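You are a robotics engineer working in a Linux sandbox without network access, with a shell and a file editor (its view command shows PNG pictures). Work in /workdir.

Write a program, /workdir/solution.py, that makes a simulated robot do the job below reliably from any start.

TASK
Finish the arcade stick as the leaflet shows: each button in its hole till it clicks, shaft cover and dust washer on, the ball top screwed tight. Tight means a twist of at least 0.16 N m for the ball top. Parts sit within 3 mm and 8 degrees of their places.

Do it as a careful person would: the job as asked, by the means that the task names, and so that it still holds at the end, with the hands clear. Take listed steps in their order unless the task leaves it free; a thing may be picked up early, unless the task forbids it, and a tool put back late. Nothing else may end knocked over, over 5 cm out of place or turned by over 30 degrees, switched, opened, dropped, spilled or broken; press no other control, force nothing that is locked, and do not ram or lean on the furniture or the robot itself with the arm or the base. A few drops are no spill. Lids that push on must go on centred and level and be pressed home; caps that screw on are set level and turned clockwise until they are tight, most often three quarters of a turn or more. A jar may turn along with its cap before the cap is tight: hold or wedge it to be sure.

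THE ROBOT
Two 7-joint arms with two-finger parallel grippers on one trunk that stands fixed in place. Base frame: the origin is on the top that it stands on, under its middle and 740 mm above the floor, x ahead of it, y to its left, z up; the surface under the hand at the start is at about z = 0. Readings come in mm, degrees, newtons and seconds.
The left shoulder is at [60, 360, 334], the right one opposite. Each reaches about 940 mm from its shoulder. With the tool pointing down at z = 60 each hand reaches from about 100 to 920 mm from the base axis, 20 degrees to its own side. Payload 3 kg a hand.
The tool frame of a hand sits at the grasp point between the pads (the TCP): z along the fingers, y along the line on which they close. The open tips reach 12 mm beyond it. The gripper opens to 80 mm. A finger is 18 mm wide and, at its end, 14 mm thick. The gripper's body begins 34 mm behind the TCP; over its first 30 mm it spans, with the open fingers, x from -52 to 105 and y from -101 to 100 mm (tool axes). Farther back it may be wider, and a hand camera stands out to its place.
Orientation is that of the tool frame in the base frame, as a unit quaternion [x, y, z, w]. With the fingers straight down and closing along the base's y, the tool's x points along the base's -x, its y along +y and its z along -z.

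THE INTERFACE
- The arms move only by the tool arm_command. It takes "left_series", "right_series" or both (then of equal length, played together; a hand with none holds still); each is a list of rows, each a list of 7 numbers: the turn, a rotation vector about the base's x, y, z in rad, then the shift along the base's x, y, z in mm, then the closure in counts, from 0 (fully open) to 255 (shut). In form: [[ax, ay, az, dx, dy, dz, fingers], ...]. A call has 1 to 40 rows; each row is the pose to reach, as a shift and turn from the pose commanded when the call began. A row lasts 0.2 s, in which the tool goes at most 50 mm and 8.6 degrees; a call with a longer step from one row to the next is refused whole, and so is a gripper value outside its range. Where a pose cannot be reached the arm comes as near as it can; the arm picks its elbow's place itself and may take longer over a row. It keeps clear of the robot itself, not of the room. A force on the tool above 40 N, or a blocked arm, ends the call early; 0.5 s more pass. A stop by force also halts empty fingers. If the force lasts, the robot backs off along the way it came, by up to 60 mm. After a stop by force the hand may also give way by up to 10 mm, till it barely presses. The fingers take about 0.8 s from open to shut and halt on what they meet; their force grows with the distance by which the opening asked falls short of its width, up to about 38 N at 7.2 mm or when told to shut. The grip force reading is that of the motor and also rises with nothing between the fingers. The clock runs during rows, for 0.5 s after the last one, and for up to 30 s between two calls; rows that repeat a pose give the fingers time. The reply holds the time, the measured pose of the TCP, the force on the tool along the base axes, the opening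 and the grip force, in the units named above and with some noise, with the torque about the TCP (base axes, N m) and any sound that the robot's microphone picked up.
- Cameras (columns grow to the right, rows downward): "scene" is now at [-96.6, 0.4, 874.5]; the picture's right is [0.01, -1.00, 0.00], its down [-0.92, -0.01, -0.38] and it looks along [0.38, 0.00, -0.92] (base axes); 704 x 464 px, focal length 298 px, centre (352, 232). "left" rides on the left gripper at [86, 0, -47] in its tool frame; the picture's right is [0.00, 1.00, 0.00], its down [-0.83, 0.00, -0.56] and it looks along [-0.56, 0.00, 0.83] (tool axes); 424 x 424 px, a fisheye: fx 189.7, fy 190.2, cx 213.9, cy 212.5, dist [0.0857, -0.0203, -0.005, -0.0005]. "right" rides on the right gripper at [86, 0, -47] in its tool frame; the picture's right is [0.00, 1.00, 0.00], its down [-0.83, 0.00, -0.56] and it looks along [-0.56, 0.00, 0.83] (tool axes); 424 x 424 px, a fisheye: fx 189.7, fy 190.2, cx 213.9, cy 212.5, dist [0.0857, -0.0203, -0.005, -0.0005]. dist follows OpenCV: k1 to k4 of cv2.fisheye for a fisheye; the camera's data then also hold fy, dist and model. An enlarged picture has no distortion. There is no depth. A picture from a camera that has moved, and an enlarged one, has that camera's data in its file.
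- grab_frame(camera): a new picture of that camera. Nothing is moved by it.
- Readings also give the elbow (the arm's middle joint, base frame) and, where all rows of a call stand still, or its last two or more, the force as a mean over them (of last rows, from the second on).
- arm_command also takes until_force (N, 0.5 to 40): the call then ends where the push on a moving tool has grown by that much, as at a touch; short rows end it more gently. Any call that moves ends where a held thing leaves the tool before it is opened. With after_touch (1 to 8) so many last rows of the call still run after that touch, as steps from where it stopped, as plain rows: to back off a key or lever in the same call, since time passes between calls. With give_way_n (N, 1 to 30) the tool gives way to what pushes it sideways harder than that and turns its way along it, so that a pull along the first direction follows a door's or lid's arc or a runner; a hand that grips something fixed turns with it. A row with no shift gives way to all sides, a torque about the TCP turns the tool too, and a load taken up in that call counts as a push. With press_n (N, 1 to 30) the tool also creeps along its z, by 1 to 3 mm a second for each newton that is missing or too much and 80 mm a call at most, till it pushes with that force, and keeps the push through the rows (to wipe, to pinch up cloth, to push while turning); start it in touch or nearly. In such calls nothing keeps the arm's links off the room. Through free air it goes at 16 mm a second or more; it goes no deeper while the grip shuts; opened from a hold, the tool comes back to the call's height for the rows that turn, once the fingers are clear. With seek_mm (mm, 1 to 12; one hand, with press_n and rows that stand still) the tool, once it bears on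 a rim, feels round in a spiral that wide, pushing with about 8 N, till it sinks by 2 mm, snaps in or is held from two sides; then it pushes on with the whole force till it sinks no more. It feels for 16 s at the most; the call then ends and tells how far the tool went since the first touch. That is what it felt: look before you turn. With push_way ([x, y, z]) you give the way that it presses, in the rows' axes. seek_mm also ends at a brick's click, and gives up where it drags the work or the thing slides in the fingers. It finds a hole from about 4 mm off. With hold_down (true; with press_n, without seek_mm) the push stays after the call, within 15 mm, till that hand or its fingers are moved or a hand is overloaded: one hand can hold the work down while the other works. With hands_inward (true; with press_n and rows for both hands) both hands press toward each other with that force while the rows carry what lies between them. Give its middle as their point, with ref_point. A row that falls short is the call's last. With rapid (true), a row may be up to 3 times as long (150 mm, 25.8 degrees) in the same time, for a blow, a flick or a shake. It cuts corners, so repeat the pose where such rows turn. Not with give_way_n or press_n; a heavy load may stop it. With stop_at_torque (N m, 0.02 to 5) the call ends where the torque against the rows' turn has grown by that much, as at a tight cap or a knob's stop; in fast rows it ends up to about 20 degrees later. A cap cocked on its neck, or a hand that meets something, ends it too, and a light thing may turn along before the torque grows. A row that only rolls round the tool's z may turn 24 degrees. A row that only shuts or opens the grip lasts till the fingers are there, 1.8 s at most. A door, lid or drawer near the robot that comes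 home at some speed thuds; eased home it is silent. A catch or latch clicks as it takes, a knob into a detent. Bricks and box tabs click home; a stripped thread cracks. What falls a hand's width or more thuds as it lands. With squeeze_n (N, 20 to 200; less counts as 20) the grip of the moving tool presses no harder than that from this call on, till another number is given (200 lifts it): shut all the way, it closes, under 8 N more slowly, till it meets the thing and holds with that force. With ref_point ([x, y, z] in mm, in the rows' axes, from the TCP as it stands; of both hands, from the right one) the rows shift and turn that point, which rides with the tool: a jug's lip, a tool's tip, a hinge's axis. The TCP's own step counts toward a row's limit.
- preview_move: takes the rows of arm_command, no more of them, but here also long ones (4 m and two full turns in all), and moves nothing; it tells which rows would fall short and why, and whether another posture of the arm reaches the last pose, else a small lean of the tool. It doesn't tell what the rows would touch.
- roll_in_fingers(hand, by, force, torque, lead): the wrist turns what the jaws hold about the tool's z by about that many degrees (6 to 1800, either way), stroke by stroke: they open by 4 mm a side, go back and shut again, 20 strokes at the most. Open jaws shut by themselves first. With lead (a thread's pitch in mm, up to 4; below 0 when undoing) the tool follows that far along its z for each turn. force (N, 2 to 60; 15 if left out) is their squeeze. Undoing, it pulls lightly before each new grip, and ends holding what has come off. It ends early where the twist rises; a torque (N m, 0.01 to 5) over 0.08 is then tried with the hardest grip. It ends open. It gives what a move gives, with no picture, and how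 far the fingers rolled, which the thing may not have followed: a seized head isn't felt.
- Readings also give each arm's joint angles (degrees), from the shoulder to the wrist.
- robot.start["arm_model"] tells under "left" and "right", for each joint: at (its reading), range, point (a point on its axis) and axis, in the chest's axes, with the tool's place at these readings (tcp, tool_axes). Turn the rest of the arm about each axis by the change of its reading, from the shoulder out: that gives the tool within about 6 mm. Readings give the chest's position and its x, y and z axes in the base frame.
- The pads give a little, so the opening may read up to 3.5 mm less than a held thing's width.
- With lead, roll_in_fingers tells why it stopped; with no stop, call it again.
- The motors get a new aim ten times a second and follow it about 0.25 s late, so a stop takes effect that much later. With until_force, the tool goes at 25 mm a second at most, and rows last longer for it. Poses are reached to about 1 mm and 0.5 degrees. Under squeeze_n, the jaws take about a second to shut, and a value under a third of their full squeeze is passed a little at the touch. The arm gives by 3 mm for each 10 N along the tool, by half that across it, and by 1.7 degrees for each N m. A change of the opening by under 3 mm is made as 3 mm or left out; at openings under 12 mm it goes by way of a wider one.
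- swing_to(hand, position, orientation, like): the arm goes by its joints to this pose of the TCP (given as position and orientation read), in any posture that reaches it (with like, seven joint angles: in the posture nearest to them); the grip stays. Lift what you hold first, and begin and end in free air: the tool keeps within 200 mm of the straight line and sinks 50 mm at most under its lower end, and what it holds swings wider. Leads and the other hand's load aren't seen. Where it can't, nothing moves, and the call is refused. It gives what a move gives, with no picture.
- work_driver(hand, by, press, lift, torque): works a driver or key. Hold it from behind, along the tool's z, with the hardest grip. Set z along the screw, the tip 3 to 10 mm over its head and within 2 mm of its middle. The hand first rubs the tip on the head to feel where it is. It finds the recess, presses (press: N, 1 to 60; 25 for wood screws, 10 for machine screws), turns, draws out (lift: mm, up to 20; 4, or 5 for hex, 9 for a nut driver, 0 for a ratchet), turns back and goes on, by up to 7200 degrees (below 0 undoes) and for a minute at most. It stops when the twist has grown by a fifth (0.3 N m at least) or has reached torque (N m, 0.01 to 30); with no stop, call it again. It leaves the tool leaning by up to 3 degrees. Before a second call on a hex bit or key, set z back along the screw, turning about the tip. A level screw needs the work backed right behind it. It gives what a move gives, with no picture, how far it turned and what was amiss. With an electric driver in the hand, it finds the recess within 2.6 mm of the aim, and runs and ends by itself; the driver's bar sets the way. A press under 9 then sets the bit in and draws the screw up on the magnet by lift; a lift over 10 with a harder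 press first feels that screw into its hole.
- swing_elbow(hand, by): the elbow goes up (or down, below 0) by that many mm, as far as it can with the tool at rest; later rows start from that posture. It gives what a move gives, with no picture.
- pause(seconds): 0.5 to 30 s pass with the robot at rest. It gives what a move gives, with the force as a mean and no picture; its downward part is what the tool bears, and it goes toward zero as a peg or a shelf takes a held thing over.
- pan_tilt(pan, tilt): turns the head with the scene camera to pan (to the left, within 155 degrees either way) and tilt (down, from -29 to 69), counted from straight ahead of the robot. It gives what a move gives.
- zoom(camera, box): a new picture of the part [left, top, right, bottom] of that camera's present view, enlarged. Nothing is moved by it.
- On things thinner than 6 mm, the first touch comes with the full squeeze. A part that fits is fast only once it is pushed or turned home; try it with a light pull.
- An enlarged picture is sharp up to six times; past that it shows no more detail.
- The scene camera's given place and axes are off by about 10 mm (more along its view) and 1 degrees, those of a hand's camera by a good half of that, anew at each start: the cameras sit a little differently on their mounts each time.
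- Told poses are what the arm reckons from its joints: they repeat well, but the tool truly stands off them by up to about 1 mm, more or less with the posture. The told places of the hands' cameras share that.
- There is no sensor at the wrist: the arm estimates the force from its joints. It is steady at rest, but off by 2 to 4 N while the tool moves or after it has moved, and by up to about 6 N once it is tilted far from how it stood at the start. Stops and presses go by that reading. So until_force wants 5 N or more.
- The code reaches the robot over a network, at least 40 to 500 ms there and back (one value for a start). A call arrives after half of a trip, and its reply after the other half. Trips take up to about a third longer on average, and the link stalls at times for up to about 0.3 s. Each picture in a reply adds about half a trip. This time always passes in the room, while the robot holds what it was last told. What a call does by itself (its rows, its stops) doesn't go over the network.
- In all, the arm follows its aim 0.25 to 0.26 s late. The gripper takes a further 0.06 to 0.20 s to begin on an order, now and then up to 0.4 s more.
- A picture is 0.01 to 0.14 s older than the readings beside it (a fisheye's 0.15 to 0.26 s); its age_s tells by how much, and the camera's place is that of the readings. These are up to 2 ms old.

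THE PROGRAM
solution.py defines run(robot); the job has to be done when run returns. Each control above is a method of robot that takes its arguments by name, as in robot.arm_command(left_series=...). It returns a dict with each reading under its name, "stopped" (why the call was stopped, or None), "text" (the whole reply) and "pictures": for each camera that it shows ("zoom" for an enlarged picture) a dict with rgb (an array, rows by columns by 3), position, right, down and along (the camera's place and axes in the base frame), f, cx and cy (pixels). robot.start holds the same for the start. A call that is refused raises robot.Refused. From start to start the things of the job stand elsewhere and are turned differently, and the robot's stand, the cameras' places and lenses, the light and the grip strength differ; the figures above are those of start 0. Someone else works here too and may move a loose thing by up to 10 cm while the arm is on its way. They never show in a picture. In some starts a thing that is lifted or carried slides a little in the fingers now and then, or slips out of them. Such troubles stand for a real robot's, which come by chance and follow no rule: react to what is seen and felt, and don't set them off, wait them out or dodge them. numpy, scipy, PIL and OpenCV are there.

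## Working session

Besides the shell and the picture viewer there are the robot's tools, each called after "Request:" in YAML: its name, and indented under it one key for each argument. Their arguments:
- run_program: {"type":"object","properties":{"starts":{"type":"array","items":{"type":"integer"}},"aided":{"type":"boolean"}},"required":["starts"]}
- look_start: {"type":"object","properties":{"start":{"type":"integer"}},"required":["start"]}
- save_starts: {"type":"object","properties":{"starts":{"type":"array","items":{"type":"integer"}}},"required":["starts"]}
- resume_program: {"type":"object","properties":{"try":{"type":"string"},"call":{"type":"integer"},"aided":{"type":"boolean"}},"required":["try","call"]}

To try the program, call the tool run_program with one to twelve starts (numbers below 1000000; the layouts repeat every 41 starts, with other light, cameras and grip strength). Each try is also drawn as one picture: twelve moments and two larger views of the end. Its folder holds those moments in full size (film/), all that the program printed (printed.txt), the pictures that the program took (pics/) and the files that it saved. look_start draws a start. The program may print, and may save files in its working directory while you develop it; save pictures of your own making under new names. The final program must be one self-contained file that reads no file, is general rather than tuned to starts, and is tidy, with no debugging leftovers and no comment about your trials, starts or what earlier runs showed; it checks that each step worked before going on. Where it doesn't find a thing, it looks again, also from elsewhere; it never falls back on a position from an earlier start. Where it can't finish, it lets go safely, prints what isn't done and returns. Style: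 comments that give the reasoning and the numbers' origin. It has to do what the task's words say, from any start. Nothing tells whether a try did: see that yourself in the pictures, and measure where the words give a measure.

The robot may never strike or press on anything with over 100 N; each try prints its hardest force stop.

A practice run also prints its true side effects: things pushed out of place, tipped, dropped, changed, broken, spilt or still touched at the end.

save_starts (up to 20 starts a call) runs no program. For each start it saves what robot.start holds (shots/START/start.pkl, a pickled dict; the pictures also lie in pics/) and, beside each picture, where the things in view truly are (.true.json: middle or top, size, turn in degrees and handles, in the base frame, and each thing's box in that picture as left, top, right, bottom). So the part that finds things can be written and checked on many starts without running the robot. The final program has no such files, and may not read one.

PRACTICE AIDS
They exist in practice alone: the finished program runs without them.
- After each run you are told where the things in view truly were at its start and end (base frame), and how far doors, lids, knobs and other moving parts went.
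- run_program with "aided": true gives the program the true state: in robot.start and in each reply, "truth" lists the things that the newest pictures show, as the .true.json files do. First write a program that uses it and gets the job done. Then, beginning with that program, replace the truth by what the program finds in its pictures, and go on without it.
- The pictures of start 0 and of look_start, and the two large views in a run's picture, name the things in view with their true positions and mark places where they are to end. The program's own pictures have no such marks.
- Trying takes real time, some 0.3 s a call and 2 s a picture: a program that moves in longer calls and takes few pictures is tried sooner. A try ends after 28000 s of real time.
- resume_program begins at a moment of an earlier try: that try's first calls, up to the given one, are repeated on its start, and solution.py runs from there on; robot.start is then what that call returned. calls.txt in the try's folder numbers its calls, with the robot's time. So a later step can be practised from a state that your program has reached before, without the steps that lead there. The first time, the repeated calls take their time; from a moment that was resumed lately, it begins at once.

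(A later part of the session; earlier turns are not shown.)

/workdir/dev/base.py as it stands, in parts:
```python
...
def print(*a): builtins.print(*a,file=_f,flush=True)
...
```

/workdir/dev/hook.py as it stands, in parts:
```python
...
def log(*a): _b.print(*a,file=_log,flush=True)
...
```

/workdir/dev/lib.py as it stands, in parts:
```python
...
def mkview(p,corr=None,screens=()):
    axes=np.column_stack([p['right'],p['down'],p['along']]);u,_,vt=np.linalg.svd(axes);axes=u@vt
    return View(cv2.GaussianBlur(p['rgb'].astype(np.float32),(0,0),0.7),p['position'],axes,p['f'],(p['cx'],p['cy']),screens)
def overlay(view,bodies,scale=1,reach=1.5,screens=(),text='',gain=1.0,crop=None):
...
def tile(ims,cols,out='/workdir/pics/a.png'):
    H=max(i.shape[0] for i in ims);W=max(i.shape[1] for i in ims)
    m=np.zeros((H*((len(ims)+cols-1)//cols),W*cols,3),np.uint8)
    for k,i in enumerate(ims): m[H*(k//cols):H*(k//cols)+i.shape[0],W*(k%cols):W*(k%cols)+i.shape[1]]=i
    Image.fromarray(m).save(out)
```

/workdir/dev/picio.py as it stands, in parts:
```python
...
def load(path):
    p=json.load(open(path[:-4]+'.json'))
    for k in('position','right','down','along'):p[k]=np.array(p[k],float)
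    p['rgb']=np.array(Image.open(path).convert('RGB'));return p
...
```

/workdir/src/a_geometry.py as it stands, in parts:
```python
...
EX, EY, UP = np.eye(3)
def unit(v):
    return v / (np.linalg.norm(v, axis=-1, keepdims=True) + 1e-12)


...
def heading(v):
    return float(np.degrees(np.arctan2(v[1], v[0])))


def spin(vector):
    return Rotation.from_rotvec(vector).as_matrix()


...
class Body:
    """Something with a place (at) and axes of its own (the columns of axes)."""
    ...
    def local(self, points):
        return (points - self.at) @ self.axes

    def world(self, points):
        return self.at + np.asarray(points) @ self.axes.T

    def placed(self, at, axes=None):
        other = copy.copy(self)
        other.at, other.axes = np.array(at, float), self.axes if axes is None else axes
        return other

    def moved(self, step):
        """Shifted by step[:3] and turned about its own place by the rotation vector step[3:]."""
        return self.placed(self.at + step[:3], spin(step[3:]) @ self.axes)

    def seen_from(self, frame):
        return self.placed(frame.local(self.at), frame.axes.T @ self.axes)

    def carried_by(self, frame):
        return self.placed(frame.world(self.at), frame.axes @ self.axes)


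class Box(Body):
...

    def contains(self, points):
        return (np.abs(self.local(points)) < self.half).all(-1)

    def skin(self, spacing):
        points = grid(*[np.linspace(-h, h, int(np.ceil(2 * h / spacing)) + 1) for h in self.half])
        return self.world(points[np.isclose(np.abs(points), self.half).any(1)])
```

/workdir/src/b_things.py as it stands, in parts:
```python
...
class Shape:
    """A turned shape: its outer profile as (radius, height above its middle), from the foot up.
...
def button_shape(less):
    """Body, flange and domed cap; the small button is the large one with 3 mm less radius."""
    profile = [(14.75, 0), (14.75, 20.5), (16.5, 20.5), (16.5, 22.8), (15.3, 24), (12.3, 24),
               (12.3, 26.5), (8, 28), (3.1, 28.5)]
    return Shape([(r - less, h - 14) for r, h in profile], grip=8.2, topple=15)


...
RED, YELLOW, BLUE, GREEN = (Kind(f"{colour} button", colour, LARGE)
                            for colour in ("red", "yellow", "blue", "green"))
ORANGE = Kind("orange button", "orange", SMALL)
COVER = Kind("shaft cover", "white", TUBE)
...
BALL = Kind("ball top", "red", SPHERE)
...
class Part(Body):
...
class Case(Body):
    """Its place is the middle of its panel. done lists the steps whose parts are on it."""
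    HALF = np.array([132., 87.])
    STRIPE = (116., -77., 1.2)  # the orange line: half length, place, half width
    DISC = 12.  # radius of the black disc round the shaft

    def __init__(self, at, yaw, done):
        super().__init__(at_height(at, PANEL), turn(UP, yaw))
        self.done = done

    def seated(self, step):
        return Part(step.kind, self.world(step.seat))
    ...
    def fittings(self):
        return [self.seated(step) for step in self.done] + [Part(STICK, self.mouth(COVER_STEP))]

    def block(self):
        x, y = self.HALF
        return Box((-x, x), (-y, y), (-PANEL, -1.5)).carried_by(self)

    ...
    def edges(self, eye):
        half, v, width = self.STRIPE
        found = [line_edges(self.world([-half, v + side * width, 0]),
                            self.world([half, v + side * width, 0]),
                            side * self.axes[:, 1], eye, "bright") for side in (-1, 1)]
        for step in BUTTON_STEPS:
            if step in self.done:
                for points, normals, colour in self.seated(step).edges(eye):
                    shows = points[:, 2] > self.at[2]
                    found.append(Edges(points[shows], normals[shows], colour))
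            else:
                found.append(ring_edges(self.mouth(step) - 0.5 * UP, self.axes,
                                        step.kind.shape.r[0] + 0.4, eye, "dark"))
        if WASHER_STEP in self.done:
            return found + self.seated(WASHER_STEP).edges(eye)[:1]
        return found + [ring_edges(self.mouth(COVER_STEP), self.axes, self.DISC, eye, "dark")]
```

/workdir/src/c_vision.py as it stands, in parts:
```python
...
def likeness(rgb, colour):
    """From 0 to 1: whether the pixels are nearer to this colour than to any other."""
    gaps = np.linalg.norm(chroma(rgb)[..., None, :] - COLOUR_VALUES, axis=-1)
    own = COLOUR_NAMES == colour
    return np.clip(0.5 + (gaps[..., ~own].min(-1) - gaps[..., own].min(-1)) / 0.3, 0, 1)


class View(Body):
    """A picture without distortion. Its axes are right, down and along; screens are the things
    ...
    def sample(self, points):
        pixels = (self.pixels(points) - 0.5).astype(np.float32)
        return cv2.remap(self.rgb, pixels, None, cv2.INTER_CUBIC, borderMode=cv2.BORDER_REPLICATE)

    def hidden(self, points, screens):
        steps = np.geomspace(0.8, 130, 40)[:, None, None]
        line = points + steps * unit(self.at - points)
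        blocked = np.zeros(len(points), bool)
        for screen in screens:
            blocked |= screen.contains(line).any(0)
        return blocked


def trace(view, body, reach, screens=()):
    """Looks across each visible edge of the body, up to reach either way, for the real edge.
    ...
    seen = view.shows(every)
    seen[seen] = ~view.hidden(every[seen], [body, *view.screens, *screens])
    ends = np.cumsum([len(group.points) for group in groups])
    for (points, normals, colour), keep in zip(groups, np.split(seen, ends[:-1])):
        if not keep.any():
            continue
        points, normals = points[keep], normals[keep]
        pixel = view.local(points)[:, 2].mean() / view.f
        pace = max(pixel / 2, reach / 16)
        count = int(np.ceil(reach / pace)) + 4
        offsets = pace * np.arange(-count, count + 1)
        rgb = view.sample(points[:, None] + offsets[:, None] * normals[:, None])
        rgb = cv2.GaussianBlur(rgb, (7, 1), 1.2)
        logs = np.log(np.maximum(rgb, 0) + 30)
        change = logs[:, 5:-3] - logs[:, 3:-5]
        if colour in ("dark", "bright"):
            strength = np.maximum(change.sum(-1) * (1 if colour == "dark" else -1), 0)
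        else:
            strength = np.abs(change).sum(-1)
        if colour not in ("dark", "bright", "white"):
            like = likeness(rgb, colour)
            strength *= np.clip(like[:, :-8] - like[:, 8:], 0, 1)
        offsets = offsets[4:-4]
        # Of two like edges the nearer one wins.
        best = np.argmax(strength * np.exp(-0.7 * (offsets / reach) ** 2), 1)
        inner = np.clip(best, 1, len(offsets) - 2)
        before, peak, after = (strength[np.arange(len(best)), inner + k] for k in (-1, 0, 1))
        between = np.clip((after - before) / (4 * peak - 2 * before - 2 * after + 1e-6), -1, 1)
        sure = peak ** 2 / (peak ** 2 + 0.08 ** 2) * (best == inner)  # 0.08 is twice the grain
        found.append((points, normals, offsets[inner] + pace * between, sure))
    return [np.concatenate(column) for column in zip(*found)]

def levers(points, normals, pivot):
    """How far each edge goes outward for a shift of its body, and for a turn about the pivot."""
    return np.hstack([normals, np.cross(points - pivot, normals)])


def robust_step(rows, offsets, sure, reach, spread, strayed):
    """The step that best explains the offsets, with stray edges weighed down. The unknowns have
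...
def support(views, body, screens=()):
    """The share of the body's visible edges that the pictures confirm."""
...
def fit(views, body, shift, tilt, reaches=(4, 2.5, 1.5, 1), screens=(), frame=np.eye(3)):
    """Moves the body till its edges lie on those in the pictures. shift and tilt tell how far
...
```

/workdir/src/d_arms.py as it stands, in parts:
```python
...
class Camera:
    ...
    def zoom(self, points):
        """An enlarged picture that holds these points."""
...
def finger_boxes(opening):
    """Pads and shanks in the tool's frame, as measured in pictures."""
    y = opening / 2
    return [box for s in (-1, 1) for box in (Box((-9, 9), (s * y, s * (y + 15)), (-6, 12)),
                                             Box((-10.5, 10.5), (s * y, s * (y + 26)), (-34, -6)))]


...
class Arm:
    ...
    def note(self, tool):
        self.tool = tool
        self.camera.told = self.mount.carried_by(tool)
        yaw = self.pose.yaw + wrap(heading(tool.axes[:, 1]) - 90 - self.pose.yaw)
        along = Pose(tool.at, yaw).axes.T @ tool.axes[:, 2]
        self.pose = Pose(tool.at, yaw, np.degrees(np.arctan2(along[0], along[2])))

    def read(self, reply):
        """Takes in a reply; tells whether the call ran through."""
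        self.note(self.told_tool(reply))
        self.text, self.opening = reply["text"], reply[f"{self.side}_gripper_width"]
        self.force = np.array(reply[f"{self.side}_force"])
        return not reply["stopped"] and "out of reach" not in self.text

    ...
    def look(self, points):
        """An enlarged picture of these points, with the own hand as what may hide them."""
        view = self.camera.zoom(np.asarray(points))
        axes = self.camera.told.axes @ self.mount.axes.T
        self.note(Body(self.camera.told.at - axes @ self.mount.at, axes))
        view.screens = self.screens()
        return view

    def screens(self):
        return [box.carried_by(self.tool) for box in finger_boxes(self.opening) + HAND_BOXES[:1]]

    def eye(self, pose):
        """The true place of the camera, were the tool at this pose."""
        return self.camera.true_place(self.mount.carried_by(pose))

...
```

View /workdir/pics/a.png

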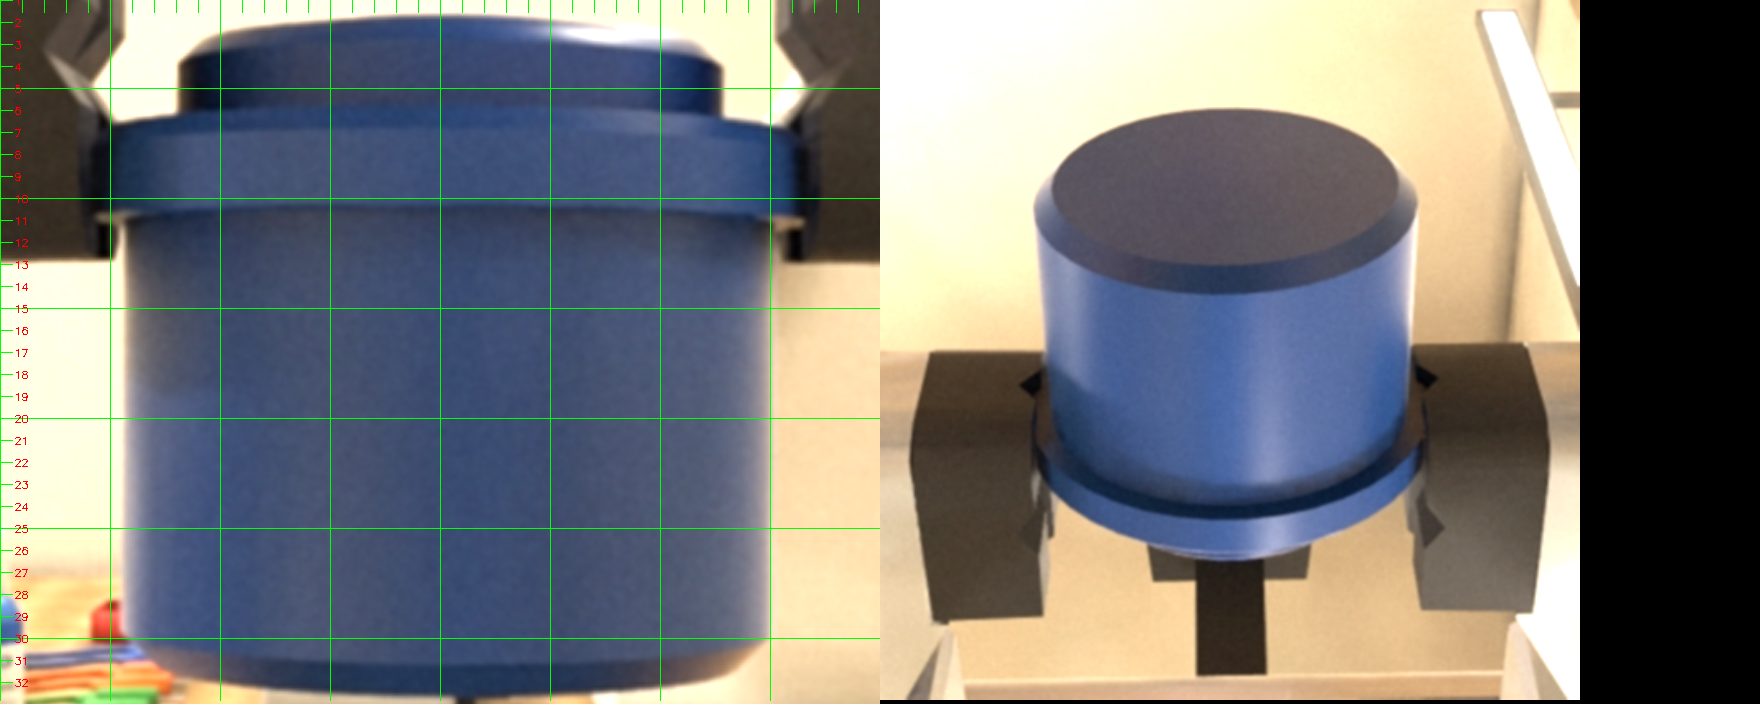

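```bash
cd /workdir; python3 - <<'E'
import re
s=open('src/b_things.py').read()
s=s.replace("""    profile = [(14.75, 0), (14.75, 20.5), (16.5, 20.5), (16.5, 22.8), (15.3, 24), (12.3, 24),
               (12.3, 26.5), (8, 28), (3.1, 28.5)]
    return Shape([(r - less, h - 14) for r, h in profile], grip=8.2, topple=15)""","""    profile = [(13.3, 0), (14.75, 1.5), (14.75, 20.4), (16.5, 20.4), (16.5, 24), (15.5, 24.8),
               (12.4, 24.8), (12.4, 27.2), (11.3, 28.1), (5, 29.1)]
    return Shape([(r - less, h - 14.5) for r, h in profile], grip=7.7, topple=15)""")
s=s.replace("-5.5)","-5.9)")
open('src/b_things.py','w').write(s)
s=open('src/c_vision.py').read()
s=s.replace("""    def hidden(self, points, screens):
        steps = np.geomspace(0.8, 130, 40)[:, None, None]
        line = points + steps * unit(self.at - points)
        blocked = np.zeros(len(points), bool)
        for screen in screens:
            blocked |= screen.contains(line).any(0)
        return blocked
""","""    def hidden(self, points, screens):
        blocked = np.zeros(len(points), bool)
        for screen in screens:
            blocked |= screen.blocks(points, self.at)
        return blocked
""")
s=s.replace("""        pace = max(pixel / 2, reach / 16)
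        count = int(np.ceil(reach / pace)) + 4
        offsets = pace * np.arange(-count, count + 1)
        rgb = view.sample(points[:, None] + offsets[:, None] * normals[:, None])
        rgb = cv2.GaussianBlur(rgb, (7, 1), 1.2)
        logs = np.log(np.maximum(rgb, 0) + 30)
        change = logs[:, 5:-3] - logs[:, 3:-5]
""","""        pace = max(pixel / 2, reach / 16, 0.12)
        count = int(np.ceil(reach / pace)) + 1
        offsets = pace * np.arange(-count, count + 1)

        def across(by):
            rgb = view.sample(points[:, None] + (offsets + by)[:, None] * normals[:, None])
            return np.maximum(cv2.GaussianBlur(rgb, (7, 1), 1.2), 0)

        change = np.log((across(pace) + 30) / (across(-pace) + 30))
""")
s=s.replace("""            like = likeness(rgb, colour)
            strength *= np.clip(like[:, :-8] - like[:, 8:], 0, 1)
        offsets = offsets[4:-4]
""","""            # Glare bleaches the outer millimetre of a glossy part, so its colour counts deeper in.
            inner = np.maximum(*[likeness(across(-4 * pace - d), colour) for d in (0, 1.5)])
            strength *= np.clip(inner - likeness(across(4 * pace), colour), 0, 1)
""")
open('src/c_vision.py','w').write(s)
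s=open('src/a_geometry.py').read()
s=s.replace("""    def skin(self, spacing):
        points = grid""","""    def blocks(self, points, eye):
        \"\"\"Whether it stands between each point and the eye.\"\"\"
        start = self.local(points)
        way = self.local(eye) - start + 1e-9
        first, last = np.sort([(-self.half - start) / way, (self.half - start) / way], 0)
        return np.maximum(first.max(-1), 0) < np.minimum(last.min(-1), 1)

    def skin(self, spacing):
        points = grid""")
s=s.replace("""    def contains(self, points):
        return (np.abs(self.local(points)) < self.half).all(-1)

""","")
open('src/a_geometry.py','w').write(s)
s=open('src/b_things.py').read()
s=s.replace("""    def contains(self, points):
        # The 0.2 mm keep an edge from hiding itself.
        p, s = self.local(points), self.shape
        r = np.hypot(p[..., 0], p[..., 1])
        return (r < np.interp(p[..., 2], s.h, s.r, left=0, right=0) - 0.2) & (r >= s.bore)
""","""    def blocks(self, points, eye):
        s, way = self.shape, unit(eye - points)
        nearest = ((self.at - points) * way).sum(1)
        # Starting 1 mm out and allowing 0.2 mm keeps an edge from hiding itself.
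        steps = np.maximum(nearest + np.linspace(-1, 1, 25)[:, None] * max(s.radius, s.top), 1)
        p = self.local(points + steps[..., None] * way)
        r = np.hypot(p[..., 0], p[..., 1])
        return ((r < np.interp(p[..., 2], s.h, s.r, left=0, right=0) - 0.2) & (r > s.bore)).any(0)
""")
s=s.replace("""    def contains(self, points):
        inside = self.block().contains(points)
        for part in self.fittings():
            inside |= part.contains(points)
        return inside
""","""    def blocks(self, points, eye):
        return np.any([thing.blocks(points, eye) for thing in [self.block(), *self.fittings()]], 0)
""")
open('src/b_things.py','w').write(s)
E
cat > dev/t3.py <<'E'
exec(open('dev/lib.py').read())
L=[e for e in pickle.load(open('runs/007_start0/log.pkl','rb')) if e['tag'] in('case','holes')]
a=np.radians(34.17);MO=Body([86,0,-47.],np.array([[0,1,0],[-np.cos(a),0,-np.sin(a)],[-np.sin(a),0,np.cos(a)]]).T)
for mode in('told','tool'):
  for side in('right','left'):
    E=[e for e in L if e['side']==side];base=[]
    for e in E:
        v=mkview(e['pic'])
        if mode=='tool': v=v.placed(MO.carried_by(Body(e['p'],e['R'])).at)
        base.append(v)
    err=np.zeros(6);case=Case([320,-15],-90,[]);st=np.zeros(12);sp=np.r_[8,8,8,.02,.02,.02,10,10,1,1e-5,1e-5,.05]
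    def corr(v): t=Body(err[:3],spin(err[3:])).carried_by(v);return v.placed(t.at,t.axes)
    for reach in(10,8,5,3,2,1.5,1,1):
        rows=[];O=[];S=[]
        for b in base:
            v=corr(b);p,n,o,s=trace(v,case,reach)
            rows.append(np.hstack([-levers(p,n,v.at)@np.kron(np.eye(2),v.axes),levers(p,n,case.at)]));O.append(o);S.append(s)
        d=robust_step(np.vstack(rows),np.concatenate(O),np.concatenate(S),reach,sp,st);st+=d;err+=d[:6];case=case.moved(d[6:])
    res=np.array([fit([corr(b)],case,(3,3,3),(.001,.001,.001),(1.5,1,1)).at-case.at for b in base])
    print(mode,side,err[:3],np.degrees(err[3:]),case.at,round(heading(case.axes[:,0]),2),'rms',res.std(0),'support',round(support([corr(b) for b in base],case),2))
    if mode=='told':
        D=np.array([b.at-MO.carried_by(Body(e['p'],e['R'])).at for b,e in zip(base,E)]);print(np.hstack([np.array([e['p'] for e in E]),D,res])[::2])
tile([overlay(corr(b),[case],scale=2) for b in base[:2]],2)
E
python3 dev/t3.py
```

```text
told right [-0.66 -0.14 11.71] [0.1  0.42 1.15] [320.17 -15.4   52.09] -90.37 rms [0.45 0.52 1.09] support 0.48
[[350.   -15.4  228.9    0.1   -0.1    0.5    0.36   0.45   0.47]
 [328.6  -15.1  201.1    0.09  -0.     0.58  -0.05   0.13  -0.18]
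 [335.    10.6  228.1    0.16   0.35   0.47   0.17  -0.11   0.09]
 [305.4   10.8  227.9   -0.35   0.18   0.42  -0.04   0.51   1.26]
 [290.8   -9.6  228.1   -0.25   0.     0.21   0.42   0.59   0.1 ]
 [320.     7.9  280.2    0.09   0.07   0.21   0.37  -0.29   1.1 ]
 [315.6  -15.   137.8   -0.2   -0.33   0.3    0.34  -0.11  -0.81]
 [338.9  -37.7  228.     0.16  -0.15   0.33   0.13  -0.06   0.1 ]]
told left [1.27 5.71 0.58] [0.29 0.32 0.64] [320.98 -14.6   52.38] -90.02 rms [0.5  0.61 1.22] support 0.47
[[349.2  -14.8  228.2    0.7    0.22   0.    -0.83  -0.13   0.79]
 [328.   -13.8  200.9    1.09  -0.33   0.18   0.07  -1.11   1.03]
 [335.3  -40.9  228.4    0.87  -0.02   0.21  -0.47  -0.29   0.38]
 [304.7  -40.3  228.     0.65  -0.26   0.19  -0.83   0.29   0.99]
 [291.5  -20.6  227.8    0.21  -0.08   0.29  -0.17  -0.2   -1.03]
 [319.6  -38.3  280.8    0.89  -0.37   0.01   0.1    0.29   0.22]
 [316.5  -14.5  137.2    0.91   0.14   0.03   0.75   0.13  -1.25]
 [338.8    7.2  227.9    0.82   0.14  -0.12   0.19   0.31   0.68]]
tool right [-0.77 -0.6  11.1 ] [-0.13  0.38  1.32] [320.28 -15.45  52.19] -90.49 rms [0.43 0.44 0.88] support 0.49
tool left [0.03 5.47 1.08] [0.24 0.56 0.71] [320.16 -14.7   52.03] -90.13 rms [0.5  0.44 1.07] support 0.49
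```

View /workdir/pics/a.png

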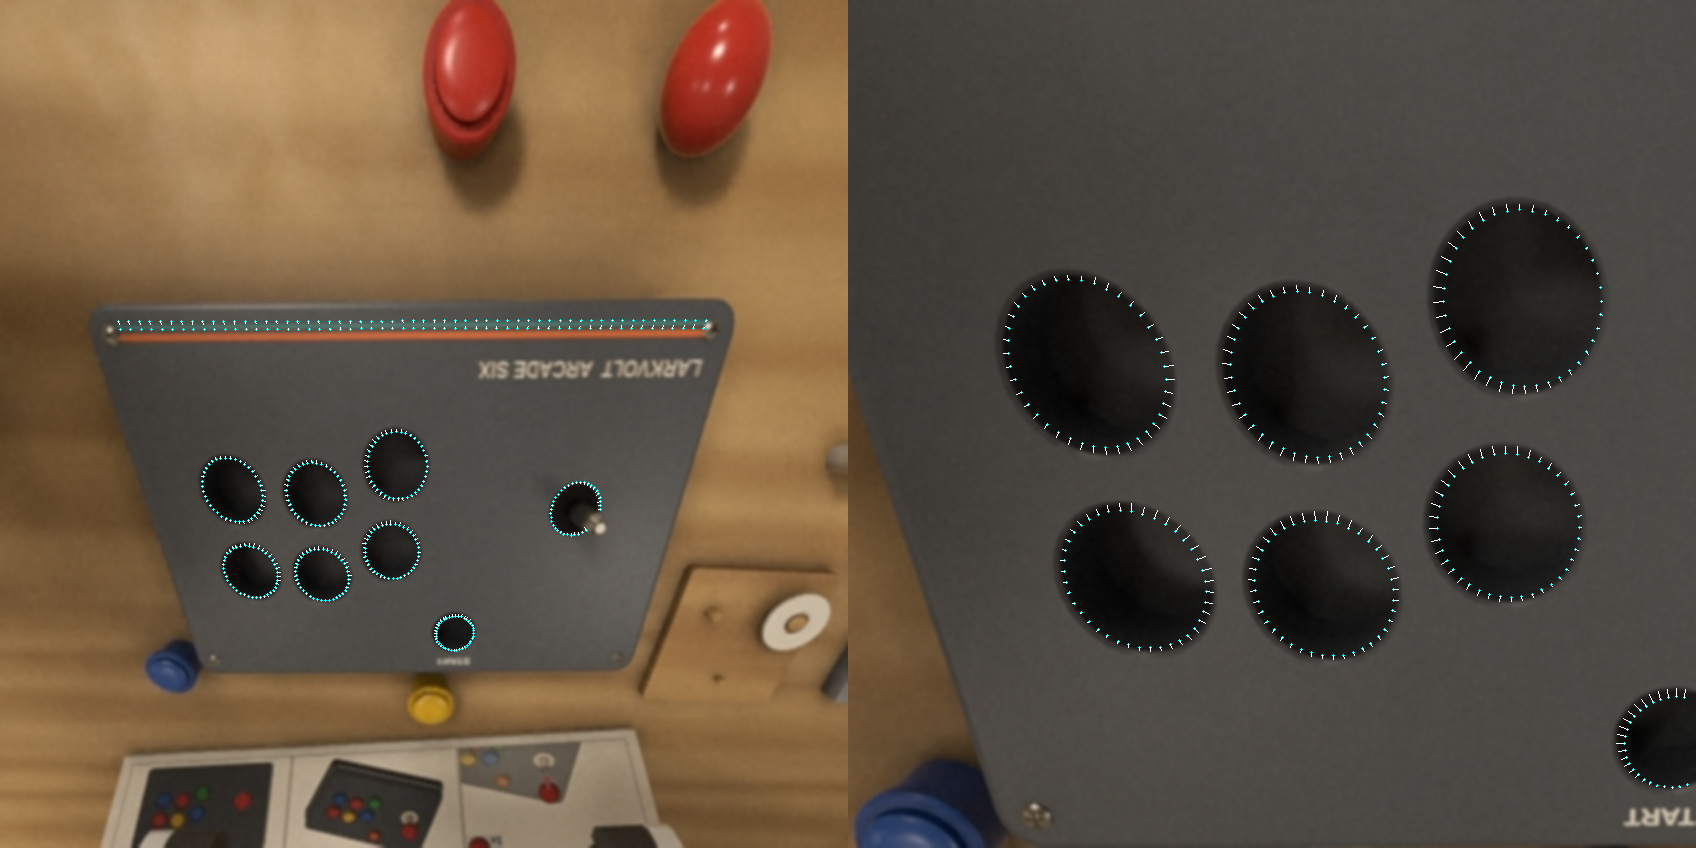

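```bash
cd /workdir; sed -i 's/self.mouth(step) - 0.5 \* UP, self.axes,/self.mouth(step) - 0.7 * UP, self.axes,/; s/step.kind.shape.r\[0\] + 0.4, eye/step.kind.shape.r[1] + 0.3, eye/; s/STRIPE = (116., -77., 1.2)/STRIPE = (116., -73., 1.2)/' src/b_things.py
cat >> dev/t3.py <<'E'
v=corr(base[0]);s=6
us=np.arange(-140,140,1/s);vs=np.arange(-55,-95,-1/s)
ims=[]
for b in (base[0],base[2],base[4]):
    im=np.clip(corr(b).sample(case.world(us[None,:,None]*EX+vs[:,None,None]*EY))*1.4,0,255).astype(np.uint8)
    for u in range(-140,140,10): cv2.line(im,((u+140)*s,0),((u+140)*s,8),(0,255,0));cv2.putText(im,str(u),((u+140)*s,18),0,.3,(0,255,0))
    for w in range(-55,-95,-1): cv2.line(im,(800,(-55-w)*s),(810 if w%5 else 830,(-55-w)*s),(0,255,0)); w%5 or cv2.putText(im,str(w),(832,(-55-w)*s+3),0,.3,(0,255,0))
    ims.append(im)
tile(ims,1)
E
python3 dev/t3.py | grep -v "^ *\["
```

```text
told right [1.59 0.18 9.98] [ 0.05 -0.02  0.83] [319.61 -15.03  52.27] -89.94 rms [0.26 0.2  0.7 ] support 0.8
told left [2.55 2.8  0.91] [-0.21  0.19  0.26] [320.1  -14.51  50.51] -89.59 rms [0.34 0.25 0.95] support 0.8
tool right [ 1.68 -0.02 10.1 ] [-0.04 -0.05  0.86] [319.66 -14.92  52.05] -90.01 rms [0.27 0.2  0.78] support 0.79
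tool left [2.67 3.31 0.4 ] [-0.21  0.15  0.4 ] [319.47 -14.54  50.8 ] -89.67 rms [0.24 0.21 0.92] support 0.81
```

View /workdir/pics/a.png

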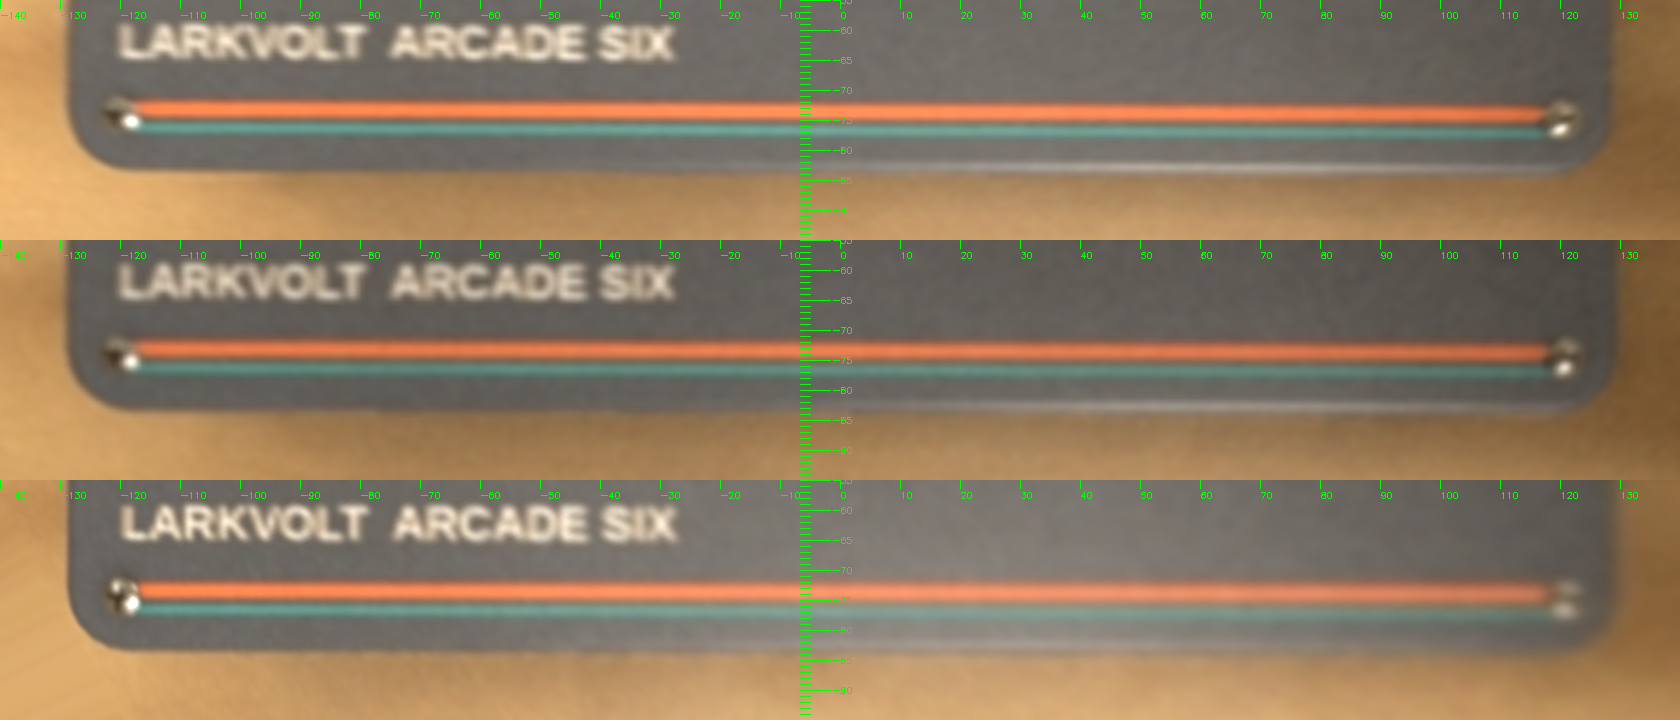

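```bash
cd /workdir; python3 - <<'E'
s=open('src/b_things.py').read()
s=s.replace("STRIPE = (116., -73., 1.2)","STRIPE = (112., -73.4, 1.4)")
open('src/b_things.py','w').write(s)
s=open('src/c_vision.py').read()
s=s.replace("""        change = np.log((across(pace) + 30) / (across(-pace) + 30))
""","""        change = (across(pace) - across(-pace)) / (across(0).mean(1, keepdims=True) + 30)
""")
open('src/c_vision.py','w').write(s)
s=open('src/d_arms.py').read()
s=s.replace("""        view = self.camera.zoom(np.asarray(points))
        axes = self.camera.told.axes @ self.mount.axes.T
        self.note(Body(self.camera.told.at - axes @ self.mount.at, axes))
        view.screens = self.screens()
        return view
""","""        view = self.camera.zoom(np.asarray(points))
        # The picture tells the orientation more finely than the reading. Its place is taken from
        # the reading, so that what is seen and what is moved share one frame.
        self.note(Body(self.tool.at, self.camera.told.axes @ self.mount.axes.T))
        view.at, view.screens = self.eye(self.tool).at, self.screens()
        return view
""")
open('src/d_arms.py','w').write(s)
E
python3 dev/t3.py | grep -v "^ *\["; python3 dev/t1.py | tail -12; python3 - <<'E'
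exec(open('/workdir/dev/lib.py').read())
V=pickle.load(open('runs/014_start0/views.pkl','rb'))
def vw(e):
    T=Body(*e['tool'][:2]);return View(e['rgb'].astype(np.float32),e['at'],e['axes'],e['f'],e['c'],[b.carried_by(T) for b in finger_boxes(e['tool'][2])]),T
ims=[]
for i,kind,at in((0,BLUE,(421,-183,14.5)),(1,BLUE,(421,-183,14.5)),(2,BLUE,(421,-183,14.5)),(3,BLUE,None),(6,ORANGE,(84,91,14.5)),(12,BALL,(170,98,15.5)),(18,COVER,(296,224,13.5)),(0,BALL,(421,-183,15.5))):
    v,T=vw(V[i]);p=Part(kind,at if at else T.world([0,0,16]))
    p=fit([v],p,5,20,(5,3,2,1,1));print(i,p.at,p.axis,p.seen_from(T).at,round(support([v],p),2));ims.append(overlay(v,[p]))
tile(ims,4)
E
```

```text
told right [ 1.05 -0.13  9.79] [-0.01  0.15  0.77] [319.78 -15.1   52.38] -89.99 rms [0.15 0.15 0.6 ] support 0.84
told left [1.82 2.57 1.04] [-0.19  0.36  0.32] [320.25 -14.61  49.83] -89.69 rms [0.27 0.2  0.56] support 0.84
tool right [ 1.02 -0.6   9.93] [-0.16  0.13  0.84] [319.82 -15.04  51.95] -90.07 rms [0.13 0.16 0.59] support 0.84
tool left [2.52 3.1  0.39] [-0.23  0.13  0.52] [319.66 -14.64  50.54] -89.97 rms [0.13 0.16 0.53] support 0.85
7 held [ 0.43  0.65 15.89] [ 0.03 -0.   -1.  ] 0.68 0.03384757041931152
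8 over [ 1.03  0.2  15.81] [ 0.02 -0.   -1.  ] 0.66 0.032639503479003906
12 held [ 0.28  0.46 15.95] [ 0.03 -0.01 -1.  ] 0.63 0.03248262405395508
13 held [ 0.18  0.47 16.02] [ 0.03 -0.   -1.  ] 0.69 0.033548593521118164
14 over [ 0.55  0.47 15.89] [ 0.02  0.   -1.  ] 0.69 0.03407144546508789
24  [-0.34  0.56 14.28] [-0.02  0.   -1.  ] 0.77 0.010359525680541992
25  [-0.53  0.55 13.99] [-0.03  0.01 -1.  ] 0.75 0.010125875473022461
34  [0.36 0.12 2.81] [ 0.07  0.01 -1.  ] 0.91 0.011299371719360352
35  [0.29 0.52 2.71] [ 0.07  0.01 -1.  ] 0.87 0.011215925216674805
[387.03 226.19  23.8 ] [0.   0.02 1.  ] 0.8475337375007014
[319.7  -14.85  51.99] -89.97029206513878 0.7500300061654316
[319.73 -14.61  52.  ] -90.04189680986659 0.46401180578602397
0 [ 421.18 -183.15   14.4 ] [ 0.05 -0.02  1.  ] [-0.36  0.21 75.54] 0.5
1 [ 421.09 -183.25   13.7 ] [-0.03 -0.    1.  ] [ 0.27 -0.06 16.67] 0.56
2 [ 421.15 -182.94   13.66] [-0.03  0.01  1.  ] [ 0.2   0.35 16.72] 0.6
3 [329.26 -39.46 183.33] [ 0.   -0.03  1.  ] [ 0.5   0.41 16.45] 0.64
6 [83.91 91.61 13.88] [ 0.02 -0.01  1.  ] [  0.07   0.11 179.82] 0.54
12 [170.55  97.97  14.71] [0. 0. 1.] [  65.29 -193.93  253.42] 0.87
18 [296.79 224.49  12.14] [0. 0. 1.] [177.67  -8.75 187.28] 0.86
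0 [ 421.  -183.    15.5] [0. 0. 1.] [-0.19  0.35 74.44] 0.0
```

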